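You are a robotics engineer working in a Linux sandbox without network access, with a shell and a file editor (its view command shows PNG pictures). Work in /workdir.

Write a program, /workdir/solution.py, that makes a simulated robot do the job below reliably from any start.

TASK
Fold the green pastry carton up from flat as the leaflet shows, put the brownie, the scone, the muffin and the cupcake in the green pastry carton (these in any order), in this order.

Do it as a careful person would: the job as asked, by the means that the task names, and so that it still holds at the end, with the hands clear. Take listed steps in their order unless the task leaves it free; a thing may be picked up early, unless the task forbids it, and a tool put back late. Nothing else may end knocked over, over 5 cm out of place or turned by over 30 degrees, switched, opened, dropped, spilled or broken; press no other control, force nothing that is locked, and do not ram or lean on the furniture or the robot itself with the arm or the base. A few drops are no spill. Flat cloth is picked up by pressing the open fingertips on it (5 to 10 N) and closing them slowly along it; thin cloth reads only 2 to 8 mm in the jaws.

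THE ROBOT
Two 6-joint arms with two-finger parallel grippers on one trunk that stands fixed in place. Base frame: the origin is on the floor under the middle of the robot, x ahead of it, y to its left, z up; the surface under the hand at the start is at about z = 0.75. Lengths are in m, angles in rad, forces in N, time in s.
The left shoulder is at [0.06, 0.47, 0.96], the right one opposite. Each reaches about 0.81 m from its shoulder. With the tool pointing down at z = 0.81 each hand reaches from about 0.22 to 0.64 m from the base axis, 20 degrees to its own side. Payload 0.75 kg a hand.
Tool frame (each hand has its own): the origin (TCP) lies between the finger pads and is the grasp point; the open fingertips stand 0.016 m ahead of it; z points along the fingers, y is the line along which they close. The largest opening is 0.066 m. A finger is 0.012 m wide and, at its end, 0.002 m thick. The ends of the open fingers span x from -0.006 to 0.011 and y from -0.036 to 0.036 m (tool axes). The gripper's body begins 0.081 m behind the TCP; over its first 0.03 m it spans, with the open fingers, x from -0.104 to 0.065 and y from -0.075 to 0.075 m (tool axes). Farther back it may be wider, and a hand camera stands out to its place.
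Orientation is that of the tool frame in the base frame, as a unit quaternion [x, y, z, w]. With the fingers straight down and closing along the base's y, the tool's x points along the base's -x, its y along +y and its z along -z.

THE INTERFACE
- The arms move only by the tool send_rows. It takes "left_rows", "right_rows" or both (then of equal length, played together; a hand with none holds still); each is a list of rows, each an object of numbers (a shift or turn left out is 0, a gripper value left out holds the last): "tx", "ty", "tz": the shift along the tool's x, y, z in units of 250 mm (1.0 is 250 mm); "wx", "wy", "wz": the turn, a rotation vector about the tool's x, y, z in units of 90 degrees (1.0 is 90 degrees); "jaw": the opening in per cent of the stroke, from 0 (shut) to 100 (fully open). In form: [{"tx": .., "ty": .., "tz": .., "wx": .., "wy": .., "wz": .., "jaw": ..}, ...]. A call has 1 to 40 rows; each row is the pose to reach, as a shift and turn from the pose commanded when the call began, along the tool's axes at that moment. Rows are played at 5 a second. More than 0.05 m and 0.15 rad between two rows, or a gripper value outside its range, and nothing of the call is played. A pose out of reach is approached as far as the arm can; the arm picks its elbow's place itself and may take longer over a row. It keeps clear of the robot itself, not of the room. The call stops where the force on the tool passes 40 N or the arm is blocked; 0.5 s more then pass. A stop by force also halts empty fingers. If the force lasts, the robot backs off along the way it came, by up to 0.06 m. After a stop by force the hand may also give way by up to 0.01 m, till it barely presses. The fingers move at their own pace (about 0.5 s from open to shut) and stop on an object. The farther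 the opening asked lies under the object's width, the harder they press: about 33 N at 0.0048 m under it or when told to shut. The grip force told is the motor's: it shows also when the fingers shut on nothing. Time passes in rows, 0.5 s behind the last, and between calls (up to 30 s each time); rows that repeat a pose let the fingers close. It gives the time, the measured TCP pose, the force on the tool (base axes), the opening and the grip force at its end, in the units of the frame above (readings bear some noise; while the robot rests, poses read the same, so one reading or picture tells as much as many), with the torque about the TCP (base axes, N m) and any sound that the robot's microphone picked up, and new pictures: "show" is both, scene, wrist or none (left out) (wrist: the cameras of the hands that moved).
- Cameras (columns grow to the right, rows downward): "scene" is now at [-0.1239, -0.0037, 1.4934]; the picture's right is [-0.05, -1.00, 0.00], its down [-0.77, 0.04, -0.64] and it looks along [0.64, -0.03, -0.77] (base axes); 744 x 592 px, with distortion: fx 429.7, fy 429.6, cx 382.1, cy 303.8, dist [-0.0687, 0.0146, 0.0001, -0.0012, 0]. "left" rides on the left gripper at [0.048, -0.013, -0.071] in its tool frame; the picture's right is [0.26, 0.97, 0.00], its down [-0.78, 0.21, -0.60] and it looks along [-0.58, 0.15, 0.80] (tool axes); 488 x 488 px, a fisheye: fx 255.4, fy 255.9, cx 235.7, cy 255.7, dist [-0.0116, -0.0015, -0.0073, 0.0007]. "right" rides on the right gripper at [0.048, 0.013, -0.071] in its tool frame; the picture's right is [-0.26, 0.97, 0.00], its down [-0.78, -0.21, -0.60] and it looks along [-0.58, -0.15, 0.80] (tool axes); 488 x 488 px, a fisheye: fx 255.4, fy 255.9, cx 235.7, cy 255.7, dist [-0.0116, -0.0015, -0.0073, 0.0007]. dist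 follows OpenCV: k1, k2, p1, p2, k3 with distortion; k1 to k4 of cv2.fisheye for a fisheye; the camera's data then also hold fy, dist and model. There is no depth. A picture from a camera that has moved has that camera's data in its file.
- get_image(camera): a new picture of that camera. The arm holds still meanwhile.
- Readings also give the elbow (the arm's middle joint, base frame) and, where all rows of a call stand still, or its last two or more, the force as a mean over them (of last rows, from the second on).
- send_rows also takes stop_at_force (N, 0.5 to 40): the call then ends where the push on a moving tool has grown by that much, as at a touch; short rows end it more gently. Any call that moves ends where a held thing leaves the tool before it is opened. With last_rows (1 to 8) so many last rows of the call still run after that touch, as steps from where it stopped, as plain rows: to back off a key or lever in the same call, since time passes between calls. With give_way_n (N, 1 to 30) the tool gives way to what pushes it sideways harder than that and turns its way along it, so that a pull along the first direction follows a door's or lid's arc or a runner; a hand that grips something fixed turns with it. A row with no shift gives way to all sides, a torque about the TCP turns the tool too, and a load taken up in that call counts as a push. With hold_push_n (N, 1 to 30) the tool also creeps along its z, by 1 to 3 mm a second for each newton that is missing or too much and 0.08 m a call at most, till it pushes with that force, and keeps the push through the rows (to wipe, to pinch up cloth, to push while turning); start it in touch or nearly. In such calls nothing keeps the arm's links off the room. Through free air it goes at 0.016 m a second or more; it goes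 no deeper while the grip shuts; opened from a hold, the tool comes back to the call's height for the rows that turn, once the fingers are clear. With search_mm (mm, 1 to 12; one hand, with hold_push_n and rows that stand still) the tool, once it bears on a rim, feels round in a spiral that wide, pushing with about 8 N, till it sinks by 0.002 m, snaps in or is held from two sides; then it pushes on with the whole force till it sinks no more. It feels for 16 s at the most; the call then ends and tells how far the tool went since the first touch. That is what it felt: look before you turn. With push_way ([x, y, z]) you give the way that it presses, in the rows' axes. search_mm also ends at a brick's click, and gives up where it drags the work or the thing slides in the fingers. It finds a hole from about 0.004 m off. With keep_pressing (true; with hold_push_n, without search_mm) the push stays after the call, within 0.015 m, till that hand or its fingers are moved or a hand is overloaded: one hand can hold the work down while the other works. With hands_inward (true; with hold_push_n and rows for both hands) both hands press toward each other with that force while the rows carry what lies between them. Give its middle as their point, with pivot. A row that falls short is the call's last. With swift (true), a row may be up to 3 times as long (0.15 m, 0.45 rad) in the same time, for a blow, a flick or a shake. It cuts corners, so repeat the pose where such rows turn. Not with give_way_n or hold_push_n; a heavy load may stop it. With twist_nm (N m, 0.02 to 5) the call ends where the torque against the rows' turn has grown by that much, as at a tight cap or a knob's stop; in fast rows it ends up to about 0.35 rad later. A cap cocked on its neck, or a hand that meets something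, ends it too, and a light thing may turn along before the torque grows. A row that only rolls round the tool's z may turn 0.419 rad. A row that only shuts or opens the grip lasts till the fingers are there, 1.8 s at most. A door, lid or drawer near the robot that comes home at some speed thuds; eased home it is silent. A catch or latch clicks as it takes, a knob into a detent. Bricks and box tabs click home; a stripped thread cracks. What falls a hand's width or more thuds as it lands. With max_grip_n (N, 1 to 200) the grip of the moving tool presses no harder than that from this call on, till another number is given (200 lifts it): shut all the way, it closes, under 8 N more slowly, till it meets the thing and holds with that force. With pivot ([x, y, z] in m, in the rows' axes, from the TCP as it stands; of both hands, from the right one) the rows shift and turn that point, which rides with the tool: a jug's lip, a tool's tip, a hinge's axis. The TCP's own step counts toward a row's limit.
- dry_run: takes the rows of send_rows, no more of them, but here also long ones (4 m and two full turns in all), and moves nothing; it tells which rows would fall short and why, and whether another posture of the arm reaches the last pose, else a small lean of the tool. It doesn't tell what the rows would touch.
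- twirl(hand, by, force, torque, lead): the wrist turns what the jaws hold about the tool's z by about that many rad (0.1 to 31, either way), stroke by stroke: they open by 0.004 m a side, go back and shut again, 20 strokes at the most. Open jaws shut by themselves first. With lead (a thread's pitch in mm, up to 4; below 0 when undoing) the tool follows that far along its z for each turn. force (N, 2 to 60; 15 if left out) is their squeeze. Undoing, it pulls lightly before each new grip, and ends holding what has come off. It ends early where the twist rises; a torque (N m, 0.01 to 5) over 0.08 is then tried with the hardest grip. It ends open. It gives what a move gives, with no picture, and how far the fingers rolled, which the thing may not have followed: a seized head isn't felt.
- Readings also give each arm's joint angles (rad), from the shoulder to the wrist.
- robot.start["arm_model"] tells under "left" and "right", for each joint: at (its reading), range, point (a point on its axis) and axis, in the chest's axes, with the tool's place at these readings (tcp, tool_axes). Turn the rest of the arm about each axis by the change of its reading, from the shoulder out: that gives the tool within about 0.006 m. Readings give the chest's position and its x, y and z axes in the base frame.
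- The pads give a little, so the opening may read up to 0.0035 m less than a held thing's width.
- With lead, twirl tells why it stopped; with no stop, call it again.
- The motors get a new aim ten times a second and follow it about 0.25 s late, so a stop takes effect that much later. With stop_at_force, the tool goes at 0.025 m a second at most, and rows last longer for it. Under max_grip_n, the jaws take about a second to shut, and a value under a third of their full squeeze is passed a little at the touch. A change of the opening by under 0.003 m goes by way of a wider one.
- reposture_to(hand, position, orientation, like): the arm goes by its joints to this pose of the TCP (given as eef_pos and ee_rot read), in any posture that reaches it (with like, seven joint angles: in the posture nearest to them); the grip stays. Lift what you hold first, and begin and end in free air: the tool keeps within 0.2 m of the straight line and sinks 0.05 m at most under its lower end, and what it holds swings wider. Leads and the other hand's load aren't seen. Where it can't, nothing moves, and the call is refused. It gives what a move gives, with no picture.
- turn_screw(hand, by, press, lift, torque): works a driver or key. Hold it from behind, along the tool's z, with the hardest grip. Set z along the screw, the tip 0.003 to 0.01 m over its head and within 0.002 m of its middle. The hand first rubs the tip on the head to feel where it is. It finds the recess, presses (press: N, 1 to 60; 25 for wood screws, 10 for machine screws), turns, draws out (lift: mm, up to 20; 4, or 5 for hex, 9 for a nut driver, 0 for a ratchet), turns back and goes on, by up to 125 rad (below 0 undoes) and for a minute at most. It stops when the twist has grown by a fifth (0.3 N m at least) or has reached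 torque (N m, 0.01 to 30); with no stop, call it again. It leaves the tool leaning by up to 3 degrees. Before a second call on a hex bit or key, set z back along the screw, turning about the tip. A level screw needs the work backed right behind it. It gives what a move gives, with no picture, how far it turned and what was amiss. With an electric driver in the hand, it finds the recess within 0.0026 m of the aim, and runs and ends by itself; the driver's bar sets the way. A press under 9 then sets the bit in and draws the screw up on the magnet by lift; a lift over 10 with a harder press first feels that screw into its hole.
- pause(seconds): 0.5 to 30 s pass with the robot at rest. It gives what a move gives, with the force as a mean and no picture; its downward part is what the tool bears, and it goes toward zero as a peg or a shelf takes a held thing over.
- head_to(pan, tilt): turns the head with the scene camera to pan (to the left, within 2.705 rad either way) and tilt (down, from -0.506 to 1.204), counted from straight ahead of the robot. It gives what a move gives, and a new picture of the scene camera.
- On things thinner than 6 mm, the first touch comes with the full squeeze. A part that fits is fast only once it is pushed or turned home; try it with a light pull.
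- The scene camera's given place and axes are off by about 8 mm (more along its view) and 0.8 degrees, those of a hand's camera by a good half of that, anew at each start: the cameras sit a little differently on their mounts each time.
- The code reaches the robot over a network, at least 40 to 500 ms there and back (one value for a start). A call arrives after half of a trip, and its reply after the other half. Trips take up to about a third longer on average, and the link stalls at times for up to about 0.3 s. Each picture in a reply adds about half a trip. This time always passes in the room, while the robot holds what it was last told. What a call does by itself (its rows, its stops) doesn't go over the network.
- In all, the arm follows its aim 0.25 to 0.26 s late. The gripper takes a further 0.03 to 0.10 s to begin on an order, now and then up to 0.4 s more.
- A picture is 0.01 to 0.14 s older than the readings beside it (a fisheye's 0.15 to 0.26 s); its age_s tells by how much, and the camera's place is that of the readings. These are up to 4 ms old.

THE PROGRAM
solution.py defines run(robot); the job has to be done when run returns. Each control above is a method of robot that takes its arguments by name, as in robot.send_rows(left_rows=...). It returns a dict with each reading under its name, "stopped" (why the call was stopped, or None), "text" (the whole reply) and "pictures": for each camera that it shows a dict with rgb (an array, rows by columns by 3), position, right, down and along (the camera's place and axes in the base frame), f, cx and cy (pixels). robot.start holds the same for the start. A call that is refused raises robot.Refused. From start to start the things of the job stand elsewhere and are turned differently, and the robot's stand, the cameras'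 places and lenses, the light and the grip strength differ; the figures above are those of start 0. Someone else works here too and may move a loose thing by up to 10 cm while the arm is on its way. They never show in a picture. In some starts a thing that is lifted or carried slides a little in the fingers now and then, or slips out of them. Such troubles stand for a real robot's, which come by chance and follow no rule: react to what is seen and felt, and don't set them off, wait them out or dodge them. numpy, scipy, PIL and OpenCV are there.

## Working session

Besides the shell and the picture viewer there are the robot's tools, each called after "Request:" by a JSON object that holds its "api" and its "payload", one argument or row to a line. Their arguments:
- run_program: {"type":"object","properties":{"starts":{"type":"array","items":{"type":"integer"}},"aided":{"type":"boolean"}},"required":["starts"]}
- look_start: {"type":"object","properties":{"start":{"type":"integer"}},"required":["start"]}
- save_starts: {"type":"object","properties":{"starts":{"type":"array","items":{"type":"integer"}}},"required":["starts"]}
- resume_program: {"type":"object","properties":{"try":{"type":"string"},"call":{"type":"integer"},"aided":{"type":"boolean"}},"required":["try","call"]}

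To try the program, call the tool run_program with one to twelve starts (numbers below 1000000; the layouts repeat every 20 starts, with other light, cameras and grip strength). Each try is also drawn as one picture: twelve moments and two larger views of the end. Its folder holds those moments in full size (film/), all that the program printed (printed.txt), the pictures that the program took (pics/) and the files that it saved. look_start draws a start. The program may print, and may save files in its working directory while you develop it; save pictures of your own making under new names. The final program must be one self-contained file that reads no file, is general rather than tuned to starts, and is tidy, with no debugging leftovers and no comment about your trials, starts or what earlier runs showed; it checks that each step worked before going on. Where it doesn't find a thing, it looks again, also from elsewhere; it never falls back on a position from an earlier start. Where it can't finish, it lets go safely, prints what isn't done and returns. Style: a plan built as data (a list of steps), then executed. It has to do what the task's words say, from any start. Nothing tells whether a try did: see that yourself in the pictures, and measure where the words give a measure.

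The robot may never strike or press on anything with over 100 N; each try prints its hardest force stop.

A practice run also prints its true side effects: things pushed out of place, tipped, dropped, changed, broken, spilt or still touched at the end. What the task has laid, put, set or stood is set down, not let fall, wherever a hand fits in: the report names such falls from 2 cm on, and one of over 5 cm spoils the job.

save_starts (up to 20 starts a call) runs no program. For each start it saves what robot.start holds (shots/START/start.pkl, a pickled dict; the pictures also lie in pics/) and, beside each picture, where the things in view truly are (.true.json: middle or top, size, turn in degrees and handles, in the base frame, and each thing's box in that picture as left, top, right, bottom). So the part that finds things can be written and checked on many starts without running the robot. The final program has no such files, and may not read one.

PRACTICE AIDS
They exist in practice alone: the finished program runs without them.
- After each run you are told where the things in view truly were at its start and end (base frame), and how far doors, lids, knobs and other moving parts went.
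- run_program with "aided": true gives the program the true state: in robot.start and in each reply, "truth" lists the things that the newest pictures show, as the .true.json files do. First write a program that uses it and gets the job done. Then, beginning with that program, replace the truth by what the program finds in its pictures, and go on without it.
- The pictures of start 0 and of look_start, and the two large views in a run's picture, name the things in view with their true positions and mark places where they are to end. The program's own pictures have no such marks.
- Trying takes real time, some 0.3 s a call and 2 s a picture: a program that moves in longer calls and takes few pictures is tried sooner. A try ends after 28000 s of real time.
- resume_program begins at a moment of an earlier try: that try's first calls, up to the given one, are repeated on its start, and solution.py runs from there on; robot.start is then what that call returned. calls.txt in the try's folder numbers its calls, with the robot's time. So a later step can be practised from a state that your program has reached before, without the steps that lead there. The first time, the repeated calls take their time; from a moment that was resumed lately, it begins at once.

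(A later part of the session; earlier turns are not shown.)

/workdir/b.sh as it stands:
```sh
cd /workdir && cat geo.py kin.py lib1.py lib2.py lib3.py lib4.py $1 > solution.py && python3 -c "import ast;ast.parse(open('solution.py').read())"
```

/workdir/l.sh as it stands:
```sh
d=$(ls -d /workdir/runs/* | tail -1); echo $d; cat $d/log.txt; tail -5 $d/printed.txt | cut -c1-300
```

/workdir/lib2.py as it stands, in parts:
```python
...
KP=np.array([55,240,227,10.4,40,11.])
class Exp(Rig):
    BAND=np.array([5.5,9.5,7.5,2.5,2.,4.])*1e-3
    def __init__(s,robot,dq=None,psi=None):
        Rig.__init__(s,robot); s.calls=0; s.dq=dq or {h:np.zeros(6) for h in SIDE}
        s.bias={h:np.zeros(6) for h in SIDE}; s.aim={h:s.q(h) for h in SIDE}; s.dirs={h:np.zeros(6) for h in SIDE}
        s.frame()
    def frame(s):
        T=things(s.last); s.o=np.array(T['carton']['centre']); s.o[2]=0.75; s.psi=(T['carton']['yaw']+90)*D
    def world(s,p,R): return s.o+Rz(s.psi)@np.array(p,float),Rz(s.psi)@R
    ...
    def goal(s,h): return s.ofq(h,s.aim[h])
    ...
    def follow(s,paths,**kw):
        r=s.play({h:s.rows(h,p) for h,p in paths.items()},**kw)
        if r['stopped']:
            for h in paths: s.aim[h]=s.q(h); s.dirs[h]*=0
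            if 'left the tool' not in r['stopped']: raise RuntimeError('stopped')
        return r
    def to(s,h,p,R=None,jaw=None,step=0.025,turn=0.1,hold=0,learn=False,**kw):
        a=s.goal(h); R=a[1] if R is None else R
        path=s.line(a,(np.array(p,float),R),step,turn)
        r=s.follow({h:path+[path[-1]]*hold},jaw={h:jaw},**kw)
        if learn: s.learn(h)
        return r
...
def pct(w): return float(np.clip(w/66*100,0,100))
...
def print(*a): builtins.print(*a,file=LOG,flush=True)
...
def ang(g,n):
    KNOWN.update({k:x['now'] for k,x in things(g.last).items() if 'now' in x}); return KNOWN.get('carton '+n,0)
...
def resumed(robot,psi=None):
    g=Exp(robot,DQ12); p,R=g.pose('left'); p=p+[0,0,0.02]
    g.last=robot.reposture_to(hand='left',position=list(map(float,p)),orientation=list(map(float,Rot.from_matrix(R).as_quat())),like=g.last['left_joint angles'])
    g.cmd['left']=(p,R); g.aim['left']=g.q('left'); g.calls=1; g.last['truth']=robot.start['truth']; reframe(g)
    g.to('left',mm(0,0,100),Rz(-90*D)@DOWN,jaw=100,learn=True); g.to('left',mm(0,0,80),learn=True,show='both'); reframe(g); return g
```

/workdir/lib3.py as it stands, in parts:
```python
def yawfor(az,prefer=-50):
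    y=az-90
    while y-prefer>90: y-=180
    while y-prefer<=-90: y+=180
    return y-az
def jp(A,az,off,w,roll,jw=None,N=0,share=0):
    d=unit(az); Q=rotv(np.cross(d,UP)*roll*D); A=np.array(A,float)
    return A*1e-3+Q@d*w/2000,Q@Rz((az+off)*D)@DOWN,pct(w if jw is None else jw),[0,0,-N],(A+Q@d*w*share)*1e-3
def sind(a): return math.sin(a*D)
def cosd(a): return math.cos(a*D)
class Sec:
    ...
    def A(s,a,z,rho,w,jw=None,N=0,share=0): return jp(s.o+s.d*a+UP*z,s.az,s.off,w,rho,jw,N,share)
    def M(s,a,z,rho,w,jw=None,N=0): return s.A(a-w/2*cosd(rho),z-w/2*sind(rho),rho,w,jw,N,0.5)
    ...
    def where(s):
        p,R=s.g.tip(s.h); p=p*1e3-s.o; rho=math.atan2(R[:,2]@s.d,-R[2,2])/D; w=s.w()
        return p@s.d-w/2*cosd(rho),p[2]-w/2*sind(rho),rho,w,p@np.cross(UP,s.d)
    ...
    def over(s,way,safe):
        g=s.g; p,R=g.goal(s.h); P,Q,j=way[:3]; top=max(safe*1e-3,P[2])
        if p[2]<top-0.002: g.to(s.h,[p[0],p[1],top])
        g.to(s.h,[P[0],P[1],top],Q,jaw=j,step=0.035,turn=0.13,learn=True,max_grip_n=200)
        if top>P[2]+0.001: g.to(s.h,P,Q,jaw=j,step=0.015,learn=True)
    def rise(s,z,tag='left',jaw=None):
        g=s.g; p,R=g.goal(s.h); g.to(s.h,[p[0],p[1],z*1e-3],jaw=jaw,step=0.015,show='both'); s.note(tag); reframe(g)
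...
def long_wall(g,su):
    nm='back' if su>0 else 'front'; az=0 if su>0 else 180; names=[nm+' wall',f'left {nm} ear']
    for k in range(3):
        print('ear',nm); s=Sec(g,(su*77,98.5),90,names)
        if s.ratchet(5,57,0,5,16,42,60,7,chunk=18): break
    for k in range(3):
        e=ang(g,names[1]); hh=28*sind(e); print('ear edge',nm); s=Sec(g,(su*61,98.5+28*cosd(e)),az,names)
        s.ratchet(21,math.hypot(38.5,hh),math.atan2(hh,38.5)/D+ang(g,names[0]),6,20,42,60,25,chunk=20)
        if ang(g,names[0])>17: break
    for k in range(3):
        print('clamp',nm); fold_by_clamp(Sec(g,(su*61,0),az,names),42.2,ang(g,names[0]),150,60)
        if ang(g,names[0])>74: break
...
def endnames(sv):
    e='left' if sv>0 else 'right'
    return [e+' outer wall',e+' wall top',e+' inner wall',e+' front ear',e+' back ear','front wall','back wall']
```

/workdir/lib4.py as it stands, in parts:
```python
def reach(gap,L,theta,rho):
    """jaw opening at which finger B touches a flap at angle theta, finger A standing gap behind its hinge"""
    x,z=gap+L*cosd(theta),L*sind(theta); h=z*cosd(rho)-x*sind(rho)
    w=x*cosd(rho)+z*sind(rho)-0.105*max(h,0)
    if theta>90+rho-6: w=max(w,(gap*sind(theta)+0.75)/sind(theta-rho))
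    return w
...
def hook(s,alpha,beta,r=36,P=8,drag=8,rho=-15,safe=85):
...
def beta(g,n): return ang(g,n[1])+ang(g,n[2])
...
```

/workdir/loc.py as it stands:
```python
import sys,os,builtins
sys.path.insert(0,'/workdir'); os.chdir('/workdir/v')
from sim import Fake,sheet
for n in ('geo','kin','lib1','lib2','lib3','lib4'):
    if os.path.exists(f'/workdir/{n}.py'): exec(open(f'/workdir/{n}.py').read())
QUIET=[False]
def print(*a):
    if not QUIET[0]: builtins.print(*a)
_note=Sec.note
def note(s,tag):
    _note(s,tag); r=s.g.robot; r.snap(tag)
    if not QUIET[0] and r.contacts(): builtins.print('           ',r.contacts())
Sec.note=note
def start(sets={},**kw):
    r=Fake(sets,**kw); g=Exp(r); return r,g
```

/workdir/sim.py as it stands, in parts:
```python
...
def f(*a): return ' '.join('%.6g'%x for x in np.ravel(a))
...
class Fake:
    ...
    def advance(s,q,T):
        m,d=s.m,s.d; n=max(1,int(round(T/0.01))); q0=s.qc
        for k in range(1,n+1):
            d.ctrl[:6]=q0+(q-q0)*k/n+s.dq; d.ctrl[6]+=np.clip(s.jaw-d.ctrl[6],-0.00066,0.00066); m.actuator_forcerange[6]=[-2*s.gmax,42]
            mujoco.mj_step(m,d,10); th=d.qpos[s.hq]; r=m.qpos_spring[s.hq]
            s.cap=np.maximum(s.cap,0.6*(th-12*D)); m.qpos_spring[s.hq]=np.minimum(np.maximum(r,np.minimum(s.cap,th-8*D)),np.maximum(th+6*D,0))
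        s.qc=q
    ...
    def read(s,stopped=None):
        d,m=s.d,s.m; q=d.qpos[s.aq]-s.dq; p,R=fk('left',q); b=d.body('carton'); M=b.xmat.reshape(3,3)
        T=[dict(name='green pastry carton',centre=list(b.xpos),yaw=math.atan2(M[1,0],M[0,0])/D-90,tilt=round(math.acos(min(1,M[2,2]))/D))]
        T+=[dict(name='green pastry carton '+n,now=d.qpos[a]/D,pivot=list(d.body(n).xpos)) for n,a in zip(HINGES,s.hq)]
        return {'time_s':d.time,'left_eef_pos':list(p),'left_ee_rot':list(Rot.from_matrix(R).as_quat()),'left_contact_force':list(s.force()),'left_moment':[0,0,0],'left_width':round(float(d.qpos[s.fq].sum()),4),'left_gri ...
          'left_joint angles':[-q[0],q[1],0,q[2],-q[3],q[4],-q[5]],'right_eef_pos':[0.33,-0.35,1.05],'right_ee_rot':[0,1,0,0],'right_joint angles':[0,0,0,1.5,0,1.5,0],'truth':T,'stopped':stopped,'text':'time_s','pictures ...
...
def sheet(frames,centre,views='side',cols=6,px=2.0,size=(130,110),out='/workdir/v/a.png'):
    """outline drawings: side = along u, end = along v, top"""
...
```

View /workdir/start0/pics/000_scene.png

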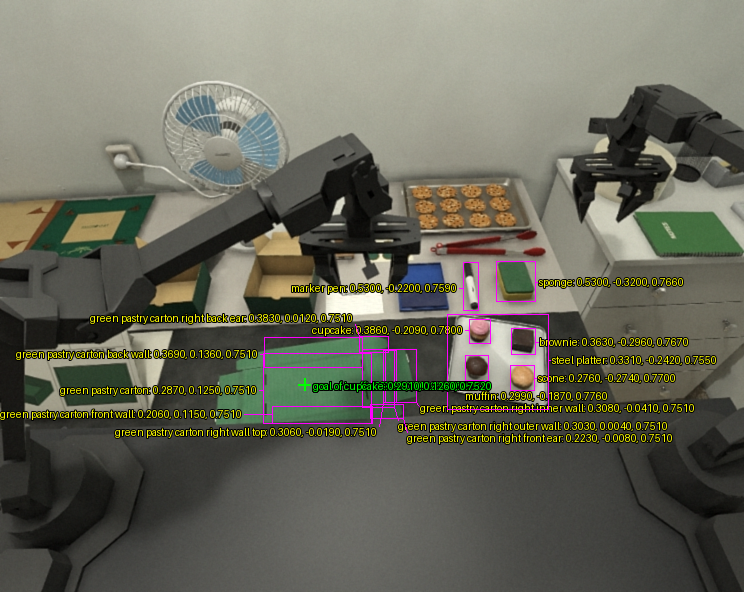

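```bash
cd /workdir && ls runs; cat runs/027*/log.txt | cut -c1-160; nproc; free -g; cat vis0.py; cat mont.py
```

```text
002_start19
003_start8
004_start12
005_start12
006_start12
007_start12
008_start12
009_start12
010_start12
011_start12
012_start12
013_start12
014_start12
015_start12
016_start12
017_start12
018_start12
019_start12
020_start12
021_start12
022_start12
023_start12
024_start12
025_start12
026_start12
027_start12
028_start12
029_start12
inner 1
  pinch  #7 [-0/6/6/3/4/79/65] A -20,0 t-0 r7 w60.1 g4 F-2,4,20 c0,1,1 y-0
  roll   #8 [-0/1/-1/3/4/73/65] A -21,2 t0 r21 w52.4 g0 F-1,6,20 c0,1,1 y-0
  open   #9 [-0/1/-1/3/4/73/65] A -21,2 t-0 r4 w66.0 g0 F5,-4,-6 c0,1,1 y-0
  left   #10 [-0/1/-1/3/4/73/65] A -19,54 t1 r4 w66.0 g0 F-1,2,-6 c0,1,1 y-0
inner 1
  pinch  #14 [-0/6/6/3/4/73/65] A -20,0 t1 r7 w58.9 g5 F-4,3,20 c0,0,1 y-0
  roll   #15 [-0/1/0/3/4/73/65] A -20,1 t2 r22 w51.8 g0 F-0,5,22 c0,0,1 y-0
  open   #16 [-0/1/0/3/4/73/65] A -19,2 t2 r5 w66.0 g0 F3,-4,-5 c0,0,1 y-0
  left   #17 [-0/1/0/3/4/73/65] A -19,54 t0 r4 w66.0 g0 F-2,-0,-7 c0,0,1 y-0
inner 1
  pinch  #21 [-0/7/6/3/4/73/65] A -20,1 t-0 r7 w60.1 g5 F-4,4,21 c0,0,1 y-0
  roll   #22 [-0/6/30/4/4/64/64] A -20,1 t1 r22 w57.3 g3 F-4,11,26 c0,0,1 y-0
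  roll   #23 [-0/2/54/4/4/62/60] A -20,1 t1 r35 w53.3 g5 F-0,12,30 c0,0,1 y-0
  open   #25 [-0/1/26/4/4/62/64] A -20,2 t1 r13 w64.5 g0 F4,-4,-5 c0,0,1 y-0
  left   #26 [-0/1/26/4/4/62/64] A -20,48 t1 r12 w64.5 g0 F-1,1,-6 c0,0,1 y-0
ear 1
  land   #29 [1/1/26/4/-1/63/17] A 51,2 t-66 r8 w63.9 g0 F5,-4,21 c-5,-9,1 y7
  e1     #30 [1/1/26/4/3/63/40] A 60,1 t-44 r10 w48.0 g0 F-6,7,21 c-5,-8,1 y7
  e2     #31 [1/1/26/4/3/63/41] A 59,1 t-48 r9 w12.4 g0 F2,-0,22 c-5,-8,1 y7
STOP stopped in row 4 (left hand): the force on the tool passed its limit at 40 N (the readings
2
               total        used        free      shared  buff/cache   available
Mem:               3           0           3           0           0           3
Swap:              0           0           0
QUARTER=np.array([(103.2,0),(103.2,98.5),(102,98.6),(99,132),(85.5,155.5),(68,155.5),(63.2,151.5),(63.2,143),(59,143),(56,188.3),(0,188.3)])*1e-3
SLOT=np.array([(19.5,94.1),(19.5,98.2),(45.2,98.2),(45.2,94.1),(19.5,94.1)])*1e-3
def blank_edges(step=0.004):
    P,Tn=[],[]
    for su in (1,-1):
        for sv in (1,-1):
            for poly in (QUARTER,SLOT):
                q=poly*[su,sv]
                for a,b in zip(q[:-1],q[1:]):
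                    L=np.linalg.norm(b-a)
                    if L<0.0035: continue
                    t=(b-a)/L; n=np.array([t[1],-t[0]])*su*sv
                    k=max(1,int((L-0.002)/(step if poly is QUARTER else step/2)))
                    for s in (np.arange(k)+0.5)/k:
                        x=a+t*(0.001+(L-0.002)*s)
                        if poly is QUARTER and abs(x[1])>0.188 and 0.019<abs(x[0])<0.045: continue
                        P.append([x[0],x[1],0]); Tn.append([n[0],n[1],0])
    return np.array(P),np.array(Tn)
def greenness(rgb):
    f=cv2.GaussianBlur(rgb.astype(np.float32),(0,0),0.7)
    return f[...,1]-0.5*(f[...,0]+f[...,2]),f.mean(2)
def sample(img,uv):
    return cv2.remap(img,uv[...,0].astype(np.float32),uv[...,1].astype(np.float32),cv2.INTER_LINEAR,borderMode=cv2.BORDER_CONSTANT,borderValue=0)
def with_pose(c,p,R):
    d=dict(c); d['position']=p; d['right'],d['down'],d['along']=R[:,0],R[:,1],R[:,2]; return d
def find_edges(c,G,P,N,reach):
    uv=project(c,P); tv=project(c,P+0.001*np.cross([0,0,1.],N))-uv; nv=project(c,P+0.001*N)-uv
    n=np.stack([tv[:,1],-tv[:,0]],1); n/=np.linalg.norm(n,axis=1)[:,None]+1e-9; n*=np.sign((n*nv).sum(1))[:,None]
    s=np.arange(-reach-2,reach+2.01,0.5)
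    prof=sample(G,uv[:,None]+n[:,None]*s[None,:,None])
    d=prof[:,:-4]-prof[:,4:]; sc=s[2:-2]
    j=np.clip(np.argmax(d*(1-0.3*np.abs(sc)/(reach+1)),1),1,len(sc)-2); i=np.arange(len(P))
    a,b,e=d[i,j-1],d[i,j],d[i,j+1]; off=sc[j]+0.5*np.clip(0.5*(a-e)/np.minimum(a-2*b+e,-1e-6),-1,1)
    H,W=G.shape
    ok=(b>6)&(np.abs(off)<reach)&(uv[:,0]>4)&(uv[:,0]<W-5)&(uv[:,1]>4)&(uv[:,1]<H-5)
    if c['model']=='fisheye': ok&=np.hypot(uv[:,0]-c['cx'],uv[:,1]-c['cy'])<0.98*c['f']*1.08
    return uv+n*off[:,None],n,ok
def fit_camera(c,P,N,reaches=(24,16,10,6,4,3,2),prior=(0.02,0.06)):
    G,_=greenness(c['rgb']); p0=np.array(c['position'],float); Rc=cam_R(c).T; x=np.zeros(6)
    cam=lambda x: with_pose(c,p0+x[:3],rotv(x[3:])@Rc)
    Wp=np.diag([1/prior[0]]*3+[1/prior[1]]*3)
    for reach in reaches:
        q,n,ok=find_edges(cam(x),G,P,N,reach); q,n,Q=q[ok],n[ok],P[ok]
        res=lambda x: ((project(cam(x),Q)-q)*n).sum(1)
        for it in range(4):
            r=res(x); J=np.stack([(res(x+e*1e-5)-r)/1e-5 for e in np.eye(6)],1)
            sg=max(0.4,reach/5); w=1/(1+(r/sg)**2)/sg**2/4
            H=J.T@(J*w[:,None])+Wp@Wp; x=x-np.linalg.solve(H,J.T@(w*r)+Wp@Wp@x)
    r=res(x)
    return cam(x),dict(n=int((np.abs(r)<1).sum()),rms=float(np.sqrt(np.mean(r[np.abs(r)<1]**2))),cov=np.linalg.inv(H),q=q,r=r,Q=Q)
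def to_frame(c,o,psi):
    R=Rz(-psi); return with_pose(c,R@(np.array(c['position'])-o),R@cam_R(c).T)
import sys,cv2,numpy as np,glob
# usage: mont.py cols scale files...
cols=int(sys.argv[1]); sc=float(sys.argv[2]); fs=sys.argv[3:]
ims=[]
for f in fs:
    crop=None
    if '@' in f: f,c=f.split('@'); crop=[int(x) for x in c.split(',')]
    im=cv2.imread(f)
    if crop: im=im[crop[1]:crop[3],crop[0]:crop[2]]
    im=cv2.resize(im,None,fx=sc,fy=sc,interpolation=cv2.INTER_CUBIC if sc>1 else cv2.INTER_AREA)
    cv2.putText(im,f.split('/')[-1][:-4],(4,14),0,0.5,(0,255,255),1); ims.append(im)
H=max(i.shape[0] for i in ims); W=max(i.shape[1] for i in ims)
rows=(len(ims)+cols-1)//cols
o=np.zeros((rows*H,cols*W,3),np.uint8)
for k,i in enumerate(ims): o[k//cols*H:k//cols*H+i.shape[0],k%cols*W:k%cols*W+i.shape[1]]=i
cv2.imwrite('/workdir/v/a.png',o)
```

```bash
cd /workdir && python3 - <<'E'
s=open('sim.py').read()
s=s.replace("m.qpos_spring[s.hq]=np.minimum(np.maximum(r,np.minimum(s.cap,th-8*D)),np.maximum(th+6*D,0))","m.qpos_spring[s.hq]=np.clip(th,s.cap*0.79,s.cap)")
open('sim.py','w').write(s)
s=open('loc.py').read().replace("'lib4')","'lib4','lib5')"); open('loc.py','w').write(s)
s=open('b.sh').read().replace("lib4.py","lib4.py lib5.py"); open('b.sh','w').write(s)
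s=open('lib2.py').read().replace("raise RuntimeError('stopped')","raise Stopped(r['stopped'])").replace("class Exp(Rig):","class Stopped(Exception): pass\nclass Exp(Rig):"); open('lib2.py','w').write(s)
E
cat > lib5.py <<'E'
def steps(keys,jaw=3.4,turn=5.):
    """keys: rows (rho,w,N,...) -> rows with small steps in w and rho"""
    keys=np.array(keys,float); d=np.abs(np.diff(keys,axis=0)); t=np.r_[0,np.cumsum(np.maximum(np.maximum(d[:,1]/jaw,d[:,0]/turn),1e-3))]
    n=max(1,int(t[-1])); return np.array([np.interp(np.linspace(0,t[-1],n+1)[1:],t,keys[:,i]) for i in range(keys.shape[1])]).T
def guarded(f):
    def run(s,*a,**k):
        try: return f(s,*a,**k)
        except Stopped:
            g=s.g; p,R=g.goal('left'); g.to('left',p+[0,0,0.004],jaw=pct(min(66,s.w()+10)),hold=2,max_grip_n=200); s.rise(75,'stopped',jaw=100)
    return run
@guarded
def lever(s,gap,L,a0,theta,rho,N,safe,low,F=6,spare=4,chunk=14,extra=0,N1=None,tip=30):
    flat=a0<3; r0=-1.5 if flat else 3; share=0.5 if flat else 0; N1=N1 or N
    z=lambda r: 0.5+2*sind(max(r,0))
    w0=min(65.5,gap+max(0,L*cosd(a0))+spare+(5 if a0>80 else 0))
    s.over(s.A(-gap,low,r0,w0),safe)
    s.run([s.A(-gap,k,r0,w0) for k in np.linspace(low,1,max(2,int(low/8)+2))[1:]]+[s.A(-gap,z(r0),r0,w0,None,N*k,share) for k in (0.3,0.7,1,1)])
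    r,th=r0,a0; held=True; w=w0; jw=w0
    if a0<40:
        w=reach(gap,L,a0,r0); h=L*sind(a0)*cosd(r0)-(gap+L*cosd(a0))*sind(r0) if not flat else 1
        def angle(r): return r+math.asin(min(1,(h+gap*sind(r))/L))/D
        span=lambda r: reach(gap,L,angle(r),r)
        jw=w-7; w-=1.5; rows=[s.A(-gap,0.5,r0,w+2,jw,N,share)]*4
        if flat: rows+=[s.A(-gap,0.5,r0,w+1,jw,N,k) for k in (0.33,0.17)]+[s.A(-gap,0.5,r0+(7-r0)*(k/3)**1.5,w,jw,N) for k in range(4)]
        s.run(rows,'pinch',max_grip_n=F); r=7 if flat else r0; held=s.w()>jw+2 or not flat
        while held and r<rho and (not theta or angle(r)-r<38):
            r1=min(rho,r+chunk); w=s.w(); dw=lambda k: w+span(k)-span(r)
            if dw(r1)-5<jw: jw=min(jw-3.5,dw(r1)-6)
            s.run([s.A(-gap,z(k),k,dw(k),jw,N) for k in np.linspace(r,r1,4)[1:]],'roll'); r=r1; held=s.w()>jw+1.5 or not flat
        th=angle(r); w=s.w()
    if theta:
        keys=[(r,w,N,0)]; rs=r
        for k in np.linspace(0,1,25)[1:]:
            t=th+(theta-th)*k; r=min(rs+(t-th)*0.9,rho,max(rs,t-42))
            if gap>L: r=min(r,math.atan2(tip*sind(t)+1.5,gap+tip*cosd(t))/D)
            w=min(w,reach(gap,L,t,r)-extra*k**2); keys.append((r,w,N+(N1-N)*k,max(0,-cosd(t))*0.6))
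        way=steps(keys); rows=[]
        for r,w,n,sh in way: jw=min(jw,w-1); rows.append(s.A(-gap,z(r),r,w,jw,n,sh))
        m=len(rows)*2//3; s.run(rows[:m],'close',max_grip_n=200); s.run(rows[m:]+[rows[-1]]*2,'closed'); th=theta; w=s.w()
        back=[(r,w,N1*0.6)]+[(k[0],k[1],10) for k in keys[::-1] if k[1]>w+2 and k[0]>=min(r,20)]
    else:
        back=[(r,w,N*0.6)]
        if held:
            r1=r-12; s.run([s.A(-gap,z(k),k,w+span(k)-span(r),jw,N*0.7) for k in np.linspace(r,r1,4)[1:]]); back=[(r1,s.w(),10)]
    rest=0.6*(th-12)*0.8; need=gap+L*max(0,cosd(rest))+5
    r1=max(4,min(back[-1][0],15,math.acos(min(1,need/66))/D)); w1=min(66,max(need/cosd(r1),back[-1][1]+4))
    if theta: back=[b for b in back if b[1]<w1-8] or back[:1]
    rows=[s.A(-gap,z(r),r,w,None,n) for r,w,n in steps(back+[(r1,w1,9)])]
    s.run(rows+[rows[-1],s.A(-gap,z(r1),r1,w1,None,3),s.A(-gap,z(r1)+3,r1,w1)],'open',max_grip_n=200)
    s.rise(safe); return held
@guarded
def ear(s,su,sv,N=16,anchor=(11,-40),key=((-17,16),(-9,21),(2,22),(14,18),(22,8),(25,-4),(22,-15),(17,-22),(13,-26)),rho=10):
    at=lambda n,v: np.array([su*(61-n),sv*(98.5+v)]); a=at(*anchor)
    ds=[at(*k)-a for k in key]; az=np.unwrap([math.atan2(d[1],d[0]) for d in ds])/D; ws=[float(np.hypot(*d))/cosd(rho) for d in ds]; off=yawfor((az[0]+az[-1])/2)
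    pose=lambda b,w,n,z=0.5: jp((*a,z),b,off,w,rho,None,n)
    s.over(pose(az[0],ws[0],0,50),58); s.run([pose(az[0],ws[0],0,z) for z in (40,28,16,6,1)]+[pose(az[0],ws[0],N*k) for k in (0.5,1,1)],'land')
    keys=[(b,w,N) for b,w in zip(az,ws)]; rows=[pose(*k) for k in steps(keys,turn=6)]; m=len(rows)//2
    s.run(rows[:m],'e1'); s.run(rows[m:]+[rows[-1]],'e2',max_grip_n=8)
    rows=[pose(*k) for k in steps([(b,w,9) for b,w,n in keys[:2:-1]],turn=8)]
    s.run(rows+[pose(az[3],ws[3],3),pose(az[3],ws[3],0,3)],'back',max_grip_n=200); s.rise(58)
def flatten(g,su,goal=86):
    nm='back' if su>0 else 'front'; az=0 if su>0 else 180; names=[nm+' wall',f'left {nm} ear',f'right {nm} ear',('front' if su>0 else 'back')+' wall']
    for k in range(4):
        a=ang(g,names[0])
        if a>goal: break
        gap=min(46,62.5-42.2*cosd(a)); th=np.interp(gap,[20,30,35,42,43],[122,140,150,155,172]); print('wall',nm,round(gap),round(th))
        lever(Sec(g,(su*61,0),az,names),gap,42.2,a,th,35,16,58,48,N1=22 if gap>43 else 18,spare=3.5)
def one_end(g,sv,first=0,last=9):
    n=endnames(sv); az=90*sv; inner=lambda: Sec(g,(0,sv*147.6),az,n); outer=lambda: Sec(g,(0,sv*100.8),az,n)
    if first<=0:
        for su,i in ((1,4),(-1,3)):
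            for k in range(2):
                print('ear',su); ear(Sec(g,(0,0),90,n),su,sv)
                if ang(g,n[i])>70: break
    if first<=1<=last:
        for k in range(3):
            print('inner 1')
            b=beta(g,n); lever(inner(),21,40.7,b,0,36,16,58,45,F=5,chunk=16)
            if beta(g,n)>18: break
    if first<=2<=last:
        for k in range(3):
            b=beta(g,n); gap=min(32,61-42*cosd(b)); print('inner 2',round(gap)); lever(inner(),gap,42,b,152,33,16,58,45,F=5,spare=6,extra=3)
            if beta(g,n)>73: break
        else: return
    if first<=3<=last:
        for k in range(3):
            print('outer 1')
            lever(outer(),7,47.3,ang(g,n[0]),0,36,18,80,60,F=7,spare=11)
            if ang(g,n[0])>12: break
        for k in range(3):
            a=ang(g,n[0]); gap=min(30,61-47.3*cosd(a)); print('outer 2',round(gap)); lever(outer(),gap,47.3,a,100+(gap-15)*0.6,35,18,80,60,F=7)
            if ang(g,n[0])>52: break
    if ang(g,n[0])<45 or last<4: return
    print('hook'); s=outer(); hook(s,ang(g,n[0]),beta(g,n),r=33,drag=0); return s
E
cat > s1.py <<'E'
exec(open('/workdir/loc.py').read())
S={'back wall':65,'front wall':79,'left back ear':3}
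r,g=start(S); c=r.d.body('left outer wall').xpos.copy()
try: flatten(g,1); flatten(g,-1); one_end(g,1)
finally: sheet([f for f in r.frames if f[0] not in('e1','e2','land','back','left','pinch')],c+[0,0.01,0],cols=7,px=1.7)
E
time python3 s1.py | cut -c1-130 | grep -v '^       '
```

```text
wall back 45 172
  close  #4 [88/4/1/72] A -41,3 t3 r35 w33.3 g0 F0,2,24 c-27,0,1 y1
  closed #5 [85/4/1/62] A -44,2 t4 r20 w14.7 g0 F-1,2,27 c-43,-0,1 y1
  open   #6 [65/4/1/62] A -44,4 t0 r15 w61.4 g0 F0,0,0 c-44,-1,1 y1
  left   #7 [65/4/1/62] A -44,50 t0 r15 w61.4 g0 F0,0,0 c-44,-1,1 y1
wall back 45 172
  close  #11 [95/4/1/79] A -40,3 t3 r35 w33.3 g0 F-0,-0,13 c-21,0,1 y1
  closed #12 [84/4/1/63] A -43,2 t4 r20 w14.7 g0 F4,0,12 c-43,0,1 y1
  open   #13 [63/3/1/63] A -44,4 t0 r15 w61.4 g0 F0,0,0 c-44,-1,1 y1
  left   #14 [63/3/1/63] A -44,50 t0 r15 w61.4 g0 F0,0,0 c-44,-1,1 y1
wall back 43 172
  close  #18 [93/4/1/73] A -40,3 t3 r35 w32.5 g0 F-5,3,31 c-24,-1,1 y1
STOP force
  stopped #21 [65/4/1/65] A -64,60 t4 r26 w66.0 g0 F0,0,0 c-47,-1,1 y1
wall back 45 172
  close  #25 [80/4/1/71] A -42,3 t3 r35 w33.3 g0 F1,2,20 c-33,-1,1 y1
STOP force
  stopped #28 [66/4/1/62] A -62,56 t2 r33 w66.0 g0 F0,0,0 c-48,-1,1 y1
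wall front 43 172
  close  #32 [107/1/1/66] A -37,3 t-4 r35 w32.6 g0 F-3,1,19 c9,1,1 y-1
  closed #33 [105/1/1/66] A -33,2 t-5 r25 w11.7 g0 F-5,5,29 c22,1,1 y-1
  open   #34 [80/1/1/64] A -40,4 t-1 r15 w61.3 g0 F0,0,0 c29,-1,1 y-1
  left   #35 [80/1/1/64] A -41,50 t0 r15 w61.3 g0 F0,0,0 c29,-1,1 y-1
wall front 46 172
STOP force
  stopped #41 [79/1/1/65] A -55,58 t-2 r32 w66.0 g0 F0,0,0 c41,-1,1 y-1
wall front 46 172
  close  #45 [117/1/1/66] A -41,3 t-2 r35 w31.2 g0 F-3,0,18 c7,1,1 y-1
  closed #46 [102/1/1/66] A -38,2 t-4 r20 w15.5 g0 F-5,4,28 c23,1,1 y-1
  open   #47 [80/1/1/63] A -46,4 t0 r15 w62.8 g0 F0,0,0 c34,-1,1 y-1
  left   #48 [80/1/1/63] A -46,50 t1 r15 w62.8 g0 F0,0,0 c34,-1,1 y-1
wall front 46 172
  close  #52 [114/1/1/66] A -42,3 t-3 r35 w31.0 g0 F-2,2,24 c8,1,1 y-1
STOP force
  stopped #55 [80/1/1/62] A -59,59 t-2 r29 w66.0 g0 F0,0,0 c39,-1,1 y-1
ear 1
  land   #58 [0/-0/0/0/4/79/54] A 56,2 t-65 r9 w65.7 g0 F-1,1,19 c3,-9,1 y8
  e1     #59 [0/-0/0/-0/87/78/69] A 61,2 t-42 r10 w44.3 g0 F-1,1,17 c3,-9,1 y8
  e2     #60 [0/-0/0/1/109/79/55] A 67,2 t-44 r12 w14.0 g0 F-4,4,20 c8,-18,1 y6
  back   #61 [0/-0/0/0/76/79/57] A 58,3 t-48 r10 w59.0 g0 F0,0,0 c12,-25,1 y5
  left   #62 [0/-0/0/0/76/79/57] A 59,53 t-48 r10 w59.0 g0 F0,0,0 c12,-25,1 y5
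ear -1
  land   #65 [0/-1/0/2/76/80/57] A 55,2 t65 r9 w63.3 g0 F-1,1,17 c1,-0,1 y-0
  e1     #66 [0/-0/0/91/76/75/57] A 63,2 t43 r10 w44.3 g0 F-1,3,19 c0,0,1 y-1
STOP force
  stopped #69 [-0/0/0/74/75/72/57] A 42,69 t45 r10 w66.0 g0 F0,0,0 c-3,-34,1 y2
inner 1
  pinch  #73 [-0/2/11/75/75/73/57] A -16,2 t0 r7 w58.8 g5 F-0,2,17 c0,2,1 y-0
  roll   #74 [0/0/6/68/70/81/60] A -9,2 t-2 r24 w49.7 g0 F-1,4,15 c-2,-5,1 y-1
  open   #75 [-0/1/5/67/70/79/60] A -19,4 t-3 r4 w66.0 g0 F0,0,0 c-2,-13,1 y-1
  left   #76 [-0/1/5/67/70/79/60] A -19,56 t-3 r4 w66.0 g0 F0,0,0 c-2,-13,1 y-1
inner 1
  pinch  #80 [-0/0/5/65/69/80/60] A -20,2 t0 r3 w61.0 g5 F-0,0,17 c-1,0,1 y0
  roll   #81 [0/2/28/65/69/80/60] A -20,2 t0 r19 w58.6 g5 F-0,0,15 c-1,1,1 y0
  roll   #82 [-0/0/21/65/69/79/60] A -17,3 t1 r35 w47.0 g0 F0,0,13 c-1,1,1 y1
  roll   #83 [0/0/20/65/69/79/60] A -16,3 t2 r36 w40.0 g0 F-0,1,13 c-2,2,1 y1
  open   #85 [-0/0/16/65/69/79/60] A -21,4 t-0 r13 w66.0 g0 F0,0,0 c-0,-2,1 y1
  left   #86 [-0/0/16/65/69/79/60] A -21,51 t-0 r14 w66.0 g0 F0,0,0 c-0,-2,1 y1
inner 1
  pinch  #90 [0/0/16/64/69/79/59] A -20,2 t1 r3 w60.3 g5 F-0,0,17 c0,1,1 y0
  roll   #91 [0/0/41/64/69/79/59] A -20,2 t1 r19 w56.8 g5 F0,-0,15 c0,1,1 y0
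  roll   #92 [-0/0/56/64/69/79/59] A -15,3 t1 r35 w46.1 g3 F-0,1,14 c0,-4,1 y0
  roll   #93 [-0/0/46/60/68/78/59] A -12,3 t2 r37 w40.1 g2 F-1,3,14 c0,-10,1 y0
  open   #95 [-0/0/26/60/68/78/59] A -20,4 t-1 r15 w64.7 g0 F0,0,0 c2,-16,1 y0
  left   #96 [-0/0/26/60/68/78/59] A -20,50 t-1 r15 w64.7 g0 F0,0,0 c2,-16,1 y0
inner 2 23
  pinch  #100 [-0/0/27/60/68/78/59] A -21,2 t1 r3 w58.6 g5 F0,-0,16 c0,1,1 y0
  roll   #101 [0/8/52/60/68/78/59] A -21,2 t1 r17 w48.4 g0 F0,-0,14 c0,1,1 y0
  roll   #102 [0/15/73/60/67/78/59] A -17,2 t1 r31 w35.6 g0 F-1,1,14 c-0,1,1 y0
  close  #103 [0/20/92/60/67/78/59] A -17,2 t2 r34 w20.1 g0 F-1,3,15 c0,0,1 y0
  closed #104 [-0/19/97/62/68/78/59] A -16,2 t2 r34 w8.7 g0 F-1,3,15 c0,-8,1 y1
  open   #105 [-0/6/56/61/68/78/59] A -24,4 t-0 r15 w46.3 g0 F0,0,0 c2,-15,1 y0
  left   #106 [-0/6/56/61/68/78/59] A -24,52 t-0 r15 w46.3 g0 F0,0,0 c2,-15,1 y0
inner 2 32
  close  #110 [0/18/92/61/68/78/59] A -29,2 t1 r33 w33.9 g0 F-1,1,15 c0,2,1 y0
  closed #111 [-0/16/132/76/76/80/59] A -26,3 t1 r34 w15.7 g11 F-1,3,16 c-1,1,1 y0
  open   #112 [-0/10/73/72/76/79/59] A -32,4 t-0 r15 w55.2 g0 F0,0,0 c1,-4,1 y0
  left   #113 [-0/10/73/72/76/79/59] A -32,51 t-0 r15 w55.2 g0 F0,0,0 c1,-4,1 y0
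outer 1
STOP force
  stopped #120 [-0/11/72/72/75/79/58] A -8,75 t0 r0 w66.0 g0 F0,0,0 c0,0,1 y0
outer 1
  pinch  #125 [10/14/71/72/75/79/58] A 2,2 t1 r8 w47.9 g5 F-2,3,20 c0,3,1 y0
  open   #126 [-0/11/74/72/75/79/58] A -6,4 t-1 r7 w59.7 g0 F0,0,0 c1,-2,1 y-0
  left   #127 [-0/10/74/72/75/79/58] A -7,77 t-1 r7 w59.7 g0 F0,0,0 c1,-2,1 y-0
outer 1
  pinch  #131 [10/15/72/72/75/78/59] A 2,2 t1 r8 w47.9 g5 F-2,3,20 c0,3,1 y0
  open   #132 [-0/11/74/72/75/78/59] A -6,4 t-1 r7 w59.7 g0 F0,0,0 c1,-2,1 y-0
  left   #133 [-0/10/74/72/75/78/59] A -7,77 t-1 r7 w59.7 g0 F0,0,0 c1,-2,1 y-0
outer 2 14
  pinch  #137 [-0/29/141/73/75/62/58] A -6,2 t1 r8 w53.5 g0 F-1,2,20 c-1,30,1 y-0
  close  #138 [0/13/90/74/76/62/56] A -6,3 t2 r36 w40.0 g0 F-2,3,17 c-1,29,1 y-0
  closed #139 [0/12/90/74/76/62/57] A -6,3 t2 r36 w26.2 g0 F-2,3,17 c-1,29,1 y-0
  open   #140 [-0/12/89/73/75/63/56] A -14,4 t-1 r15 w55.8 g0 F0,0,0 c1,23,1 y-0
  left   #141 [-0/12/89/73/75/63/56] A -14,73 t-0 r15 w55.8 g0 F0,0,0 c1,23,1 y-0
outer 2 14
  pinch  #145 [11/15/90/73/75/64/57] A -6,2 t0 r8 w54.0 g1 F-1,1,19 c0,1,1 y0
  close  #146 [8/17/102/73/75/62/57] A -3,2 t0 r37 w40.2 g0 F-2,4,17 c1,-4,1 y0
  closed #147 [2/24/125/78/76/62/57] A -3,2 t-0 r37 w26.3 g0 F-2,4,17 c1,-5,1 y0
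  open   #148 [2/13/90/74/76/63/56] A -13,4 t-2 r15 w55.8 g0 F0,0,0 c2,-13,1 y-0
  left   #149 [2/12/90/74/76/63/56] A -13,73 t-1 r15 w55.8 g0 F0,0,0 c2,-13,1 y-0
outer 2 14
  pinch  #153 [13/16/91/73/75/68/57] A -6,2 t0 r8 w53.9 g2 F-1,2,19 c-0,1,1 y-0
  close  #154 [12/17/102/73/75/66/58] A -3,2 t0 r37 w40.2 g0 F-2,4,17 c1,-5,1 y0
  closed #155 [3/25/125/78/77/66/58] A -4,2 t0 r37 w26.4 g0 F-2,4,17 c1,-6,1 y0
  open   #156 [5/13/89/74/76/65/57] A -13,4 t-1 r15 w55.8 g0 F0,0,0 c2,-13,1 y-0
  left   #157 [5/12/89/74/76/65/57] A -13,73 t-1 r15 w55.8 g0 F0,0,0 c2,-13,1 y-0
real	1m54.080s
user	1m53.878s
sys	0m0.099s
```

```bash
cd /workdir && cat > s2.py <<'E'
exec(open('/workdir/loc.py').read())
S={'back wall':65,'front wall':79,'left back ear':3}
r,g=start(S); c=r.d.body('back wall').xpos.copy(); r.film=1
names=['back wall','front wall']
lever(Sec(g,(61,0),0,names),45,42.2,65,172,35,16,58,48,N1=22,spare=3.5)
fr=r.frames; print(len(fr))
sheet(fr[12:54:3],c+[-0.05,0,0],views='end',cols=5,px=1.4,size=(200,130))
E
time python3 s2.py | cut -c1-130
```

```text
  close  #4 [93/79] A -41,3 t2 r35 w33.6 g0 F-1,2,23 c-24,0,1 y1
            carton|fin-1=18.0 back|fin1=4.6
STOP force
  stopped #7 [65/79] A -63,61 t4 r24 w66.0 g0 F0,0,0 c-44,0,1 y0
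44
real	0m7.943s
user	0m7.876s
sys	0m0.098s
```

View /workdir/v/a.png

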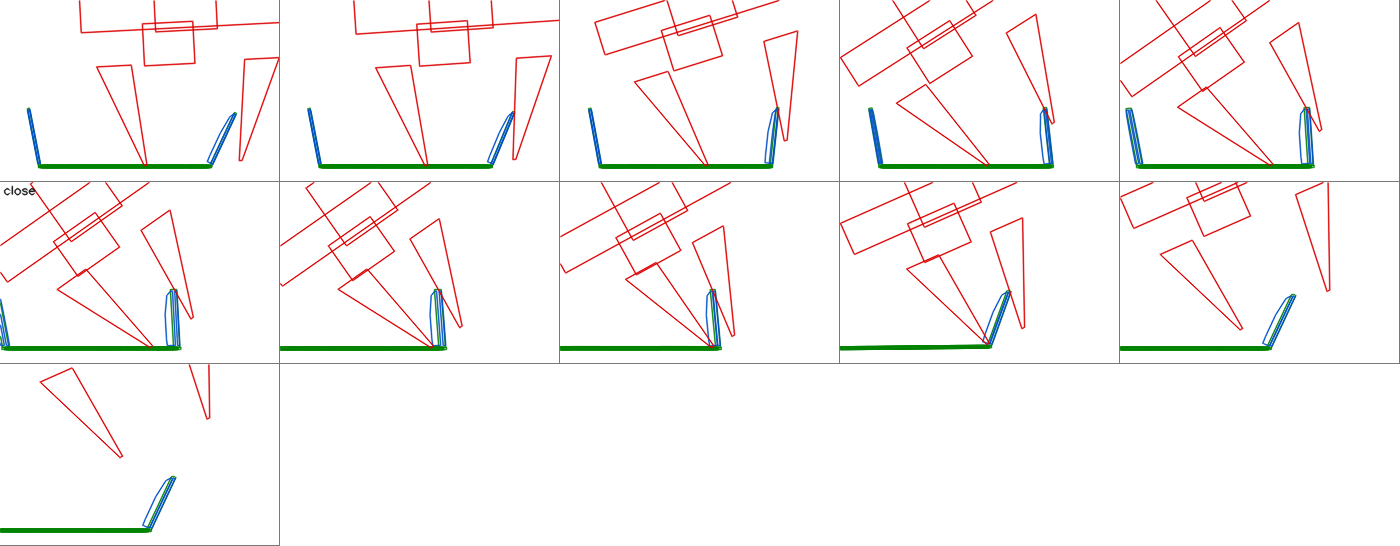

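```bash
cd /workdir && cat > e7.py <<'E'
def run(robot):
    g=resumed(robot); flatten(g,-1); flatten(g,1)
    if ang(g,'back wall')>75 and ang(g,'front wall')>75: one_end(g,1,0,0)
    print('calls',g.calls)
E
sh b.sh e7.py
```

```text
(no output)
```

Request:
{"api": "resume_program", "payload": {
  "try": "runs/025_start12",
  "call": 108,
  "aided": true
}}

```text
start 12: the program ran to its end; ended at 342 s after 39 calls; force stops 2, the hardest at 40 N; side effects: pastry carton left front ear is still touched; picture: runs/030_start12/film.png
truly, at the start (base frame, m): green pastry carton middle [0.384, 0.145, 0.751], turned -85.0 degrees; brownie middle [0.436, -0.225, 0.767], turned -79.0 degrees; green pastry carton inside top [0.388, 0.146, 0.752], turned -85.0 degrees; scone middle [0.347, -0.241, 0.77], turned -69.0 degrees; muffin middle [0.331, -0.153, 0.776], turned -64.0 degrees; cupcake middle [0.419, -0.136, 0.78], turned -74.0 degrees; green pastry carton front wall middle [0.303, 0.138, 0.751], turned to 0.0 degrees (shut 90.0, open 0.0); steel platter middle [0.383, -0.189, 0.755], turned -79.0 degrees; green pastry carton right front ear middle [0.316, 0.014, 0.751], turned to 0.0 degrees (shut 90.0, open 0.0); green pastry carton right outer wall middle [0.396, 0.024, 0.751], turned to 0.0 degrees (shut 90.0, open 0.0); green pastry carton right wall top middle [0.398, 0.001, 0.751], turned to 0.0 degrees (shut 90.0, open 0.0); green pastry carton back wall middle [0.466, 0.153, 0.751], turned to -0.0 degrees (shut 90.0, open 0.0); green pastry carton right inner wall middle [0.4, -0.022, 0.751], turned to 0.0 degrees (shut 90.0, open 0.0); green pastry carton right back ear middle [0.476, 0.029, 0.751], turned to 0.0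 degrees (shut 90.0, open 0.0); green pastry carton left front ear middle [0.292, 0.262, 0.751], turned to 0.0 degrees (shut 90.0, open 0.0); green pastry carton left outer wall middle [0.373, 0.267, 0.751], turned to 0.0 degrees (shut 90.0, open 0.0)
truly, at the end (base frame, m): green pastry carton middle [0.293, 0.118, 0.751], turned -78.0 degrees; brownie middle [0.436, -0.225, 0.767], turned -79.0 degrees; green pastry carton inside top [0.296, 0.118, 0.752], turned -78.0 degrees; scone middle [0.347, -0.241, 0.77], turned -69.0 degrees; muffin middle [0.331, -0.153, 0.776], turned -64.0 degrees; cupcake middle [0.419, -0.136, 0.78], turned -74.0 degrees; green pastry carton left front ear middle [0.196, 0.221, 0.772], turned to -32.9 degrees (shut 90.0, open 0.0); green pastry carton front wall middle [0.235, 0.106, 0.772], turned to 95.2 degrees (shut 90.0, open 0.0); green pastry carton left outer wall middle [0.268, 0.237, 0.751], turned to 0.3 degrees (shut 90.0, open 0.0); green pastry carton left wall top middle [0.263, 0.26, 0.751], turned to -0.3 degrees (shut 90.0, open 0.0); green pastry carton left back ear middle [0.314, 0.228, 0.779], turned to 78.9 degrees (shut 90.0, open 0.0); green pastry carton left inner wall middle [0.258, 0.282, 0.751], turned to 0.8 degrees (shut 90.0, open 0.0); green pastry carton back wall middle [0.36, 0.132, 0.771], turned to 69.1 degrees (shut 90.0, open 0.0); green pastry carton right front ear middle [0.242, -0.014, 0.772], turned to -39.3 degrees (shut 90.0, open 0.0); green pastry carton right outer wall middle [0.317, -0.002, 0.751], turned to 0.1 degrees (shut 90.0, open 0.0); green pastry carton right wall top middle [0.322, -0.025, 0.751], turned to 0.3 degrees (shut 90.0, open 0.0)
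truly, parts that move: green pastry carton front wall turns from 90 (shut) to 0 (open) degrees: 0 at the start, 0 to 166.2 on the way, 95.2 at the end; green pastry carton right front ear turns from 90 (shut) to 0 (open) degrees: 0 at the start, -79.2 to 0 on the way, -39.3 at the end; green pastry carton right outer wall turns from 90 (shut) to 0 (open) degrees: 0 at the start, 0 to 0.9 on the way, 0.1 at the end; green pastry carton right wall top turns from 90 (shut) to 0 (open) degrees: 0 at the start, 0 to 0.8 on the way, 0.3 at the end; green pastry carton back wall turns from 90 (shut) to 0 (open) degrees: -0 at the start, -0 to 141 on the way, 69.1 at the end; green pastry carton right inner wall turns from 90 (shut) to 0 (open) degrees: 0 at the start, 0 to 0 on the way, 0 at the end; green pastry carton right back ear turns from 90 (shut) to 0 (open) degrees: 0 at the start, -17.7 to 0 on the way, -9.2 at the end; green pastry carton left front ear turns from 90 (shut) to 0 (open) degrees: 0 at the start, -79.2 to 3 on the way, -32.9 at the end
```

```bash
sh /workdir/l.sh
```

```text
/workdir/runs/030_start12
wall front 46 172
  close  #7 [143/-9/-8/65] A -44,1 t-0 r31 w29.1 g0 F-16,2,30 c0,0,1 y-0
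  closed #8 [166/-79/-79/65] A -50,2 t-1 r16 w19.2 g6 F-3,-3,19 c5,2,1 y-0
  open   #9 [94/-40/-40/65] A -49,2 t-2 r15 w63.2 g0 F8,-7,-4 c6,2,1 y-0
  left   #10 [94/-40/-40/65] A -46,46 t-3 r15 w63.2 g0 F1,1,-6 c6,2,1 y-0
wall back 45 172
  close  #14 [125/0/-1/93] A -42,2 t4 r33 w33.5 g0 F10,-2,21 c0,0,1 y0
STOP stopped in row 7 (left hand): the force on the tool passed its limit at 40 N (the readings
  stopped #17 [84/-5/-10/93] A -63,61 t2 r30 w65.7 g0 F-0,1,-7 c-41,-6,1 y6
wall back 46 172
  close  #21 [141/-9/-11/93] A -44,2 t0 r32 w28.8 g0 F8,-4,23 c1,-0,1 y-0
STOP stopped in row 6 (left hand): the force on the tool passed its limit at 40 N (the readings
  stopped #24 [86/-11/-13/93] A -61,60 t1 r29 w66.0 g0 F0,1,-6 c-30,-4,1 y3
ear 1
  land   #27 [1/-0/1/-33/-7/93/74] A 56,2 t-71 r9 w64.8 g0 F2,3,19 c-1,-3,1 y3
  e1     #28 [1/-0/1/-33/92/93/64] A 62,1 t-48 r9 w42.8 g0 F-4,8,19 c-0,-4,1 y3
  e2     #29 [1/-0/1/-33/146/93/61] A 60,1 t-51 r10 w20.8 g7 F-8,10,25 c-9,0,1 y-3
  back   #30 [0/-0/1/-33/79/93/69] A 57,2 t-50 r10 w58.9 g0 F7,-7,-6 c-8,-5,1 y-2
  left   #31 [0/-0/1/-33/79/93/69] A 59,52 t-49 r10 w58.9 g0 F-1,1,-6 c-8,-5,1 y-2
ear -1
  TEXT ["left hand out of reach, approached as far as the arm can: row 2 (row 2: the arm would meet the robot's body; short by 0.01 m and 0.0 rad)"]
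STOP reach
  stopped #36 [0/-0/1/-33/79/96/69] A 55,65 t66 r10 w66.0 g0 F-1,0,-5 c-7,0,1 y0
ear -1
  TEXT ["left hand out of reach, approached as far as the arm can: row 1 (row 1: the arm would meet the robot's body; short by 0.009 m and 0.017 rad)"]
STOP reach
  stopped #39 [0/-0/1/-33/79/95/69] A 57,67 t64 r11 w66.0 g0 F-2,1,-5 c0,0,1 y0
calls 39
```

```bash
cd /workdir && python3 - <<'E'
s=open('lib5.py').read()
s=s.replace("def flatten(g,su,goal=86):","def flatten(g,su,goal=76):")
s=s.replace("gap=min(46,62.5-42.2*cosd(a)); th=np.interp(gap,[20,30,35,42,43],[122,140,150,155,172])","gap=min(40,62.5-42.2*cosd(a)); th=np.interp(gap,[20,30,35,40],[122,140,150,152])")
s=s.replace("th,35,16,58,48,N1=22 if gap>43 else 18,spare=3.5)","th,33,16,58,48,N1=17,spare=3.5)")
s=s.replace("anchor=(11,-40),key=((-17,16),(-9,21),(2,22),(14,18),(22,8),(25,-4),(22,-15),(17,-22),(13,-26))","anchor=(12,-37),key=((-23,14),(-11,21),(2,22),(14,18),(22,8),(25,-4),(22,-14),(18,-20),(15,-23))")
open('lib5.py','w').write(s)
E
cat > e7.py <<'E'
def run(robot):
    g=resumed(robot); flatten(g,1); s=one_end(g,1)
    if s:
        a,z,rho,w,t=s.where(); s.run([s.M(a+w/2,z-k,0,w,0,N) for k,N in ((1,5),(2,10),(3,15),(3,15))],'press')
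        s.run([s.M(a+w/2,z,0,w,0),s.M(a+w/2,z,0,16),s.M(a+w/2,z,0,16)],'let'); s.rise(80)
    print('calls',g.calls)
E
sh b.sh e7.py
```

```text
(no output)
```

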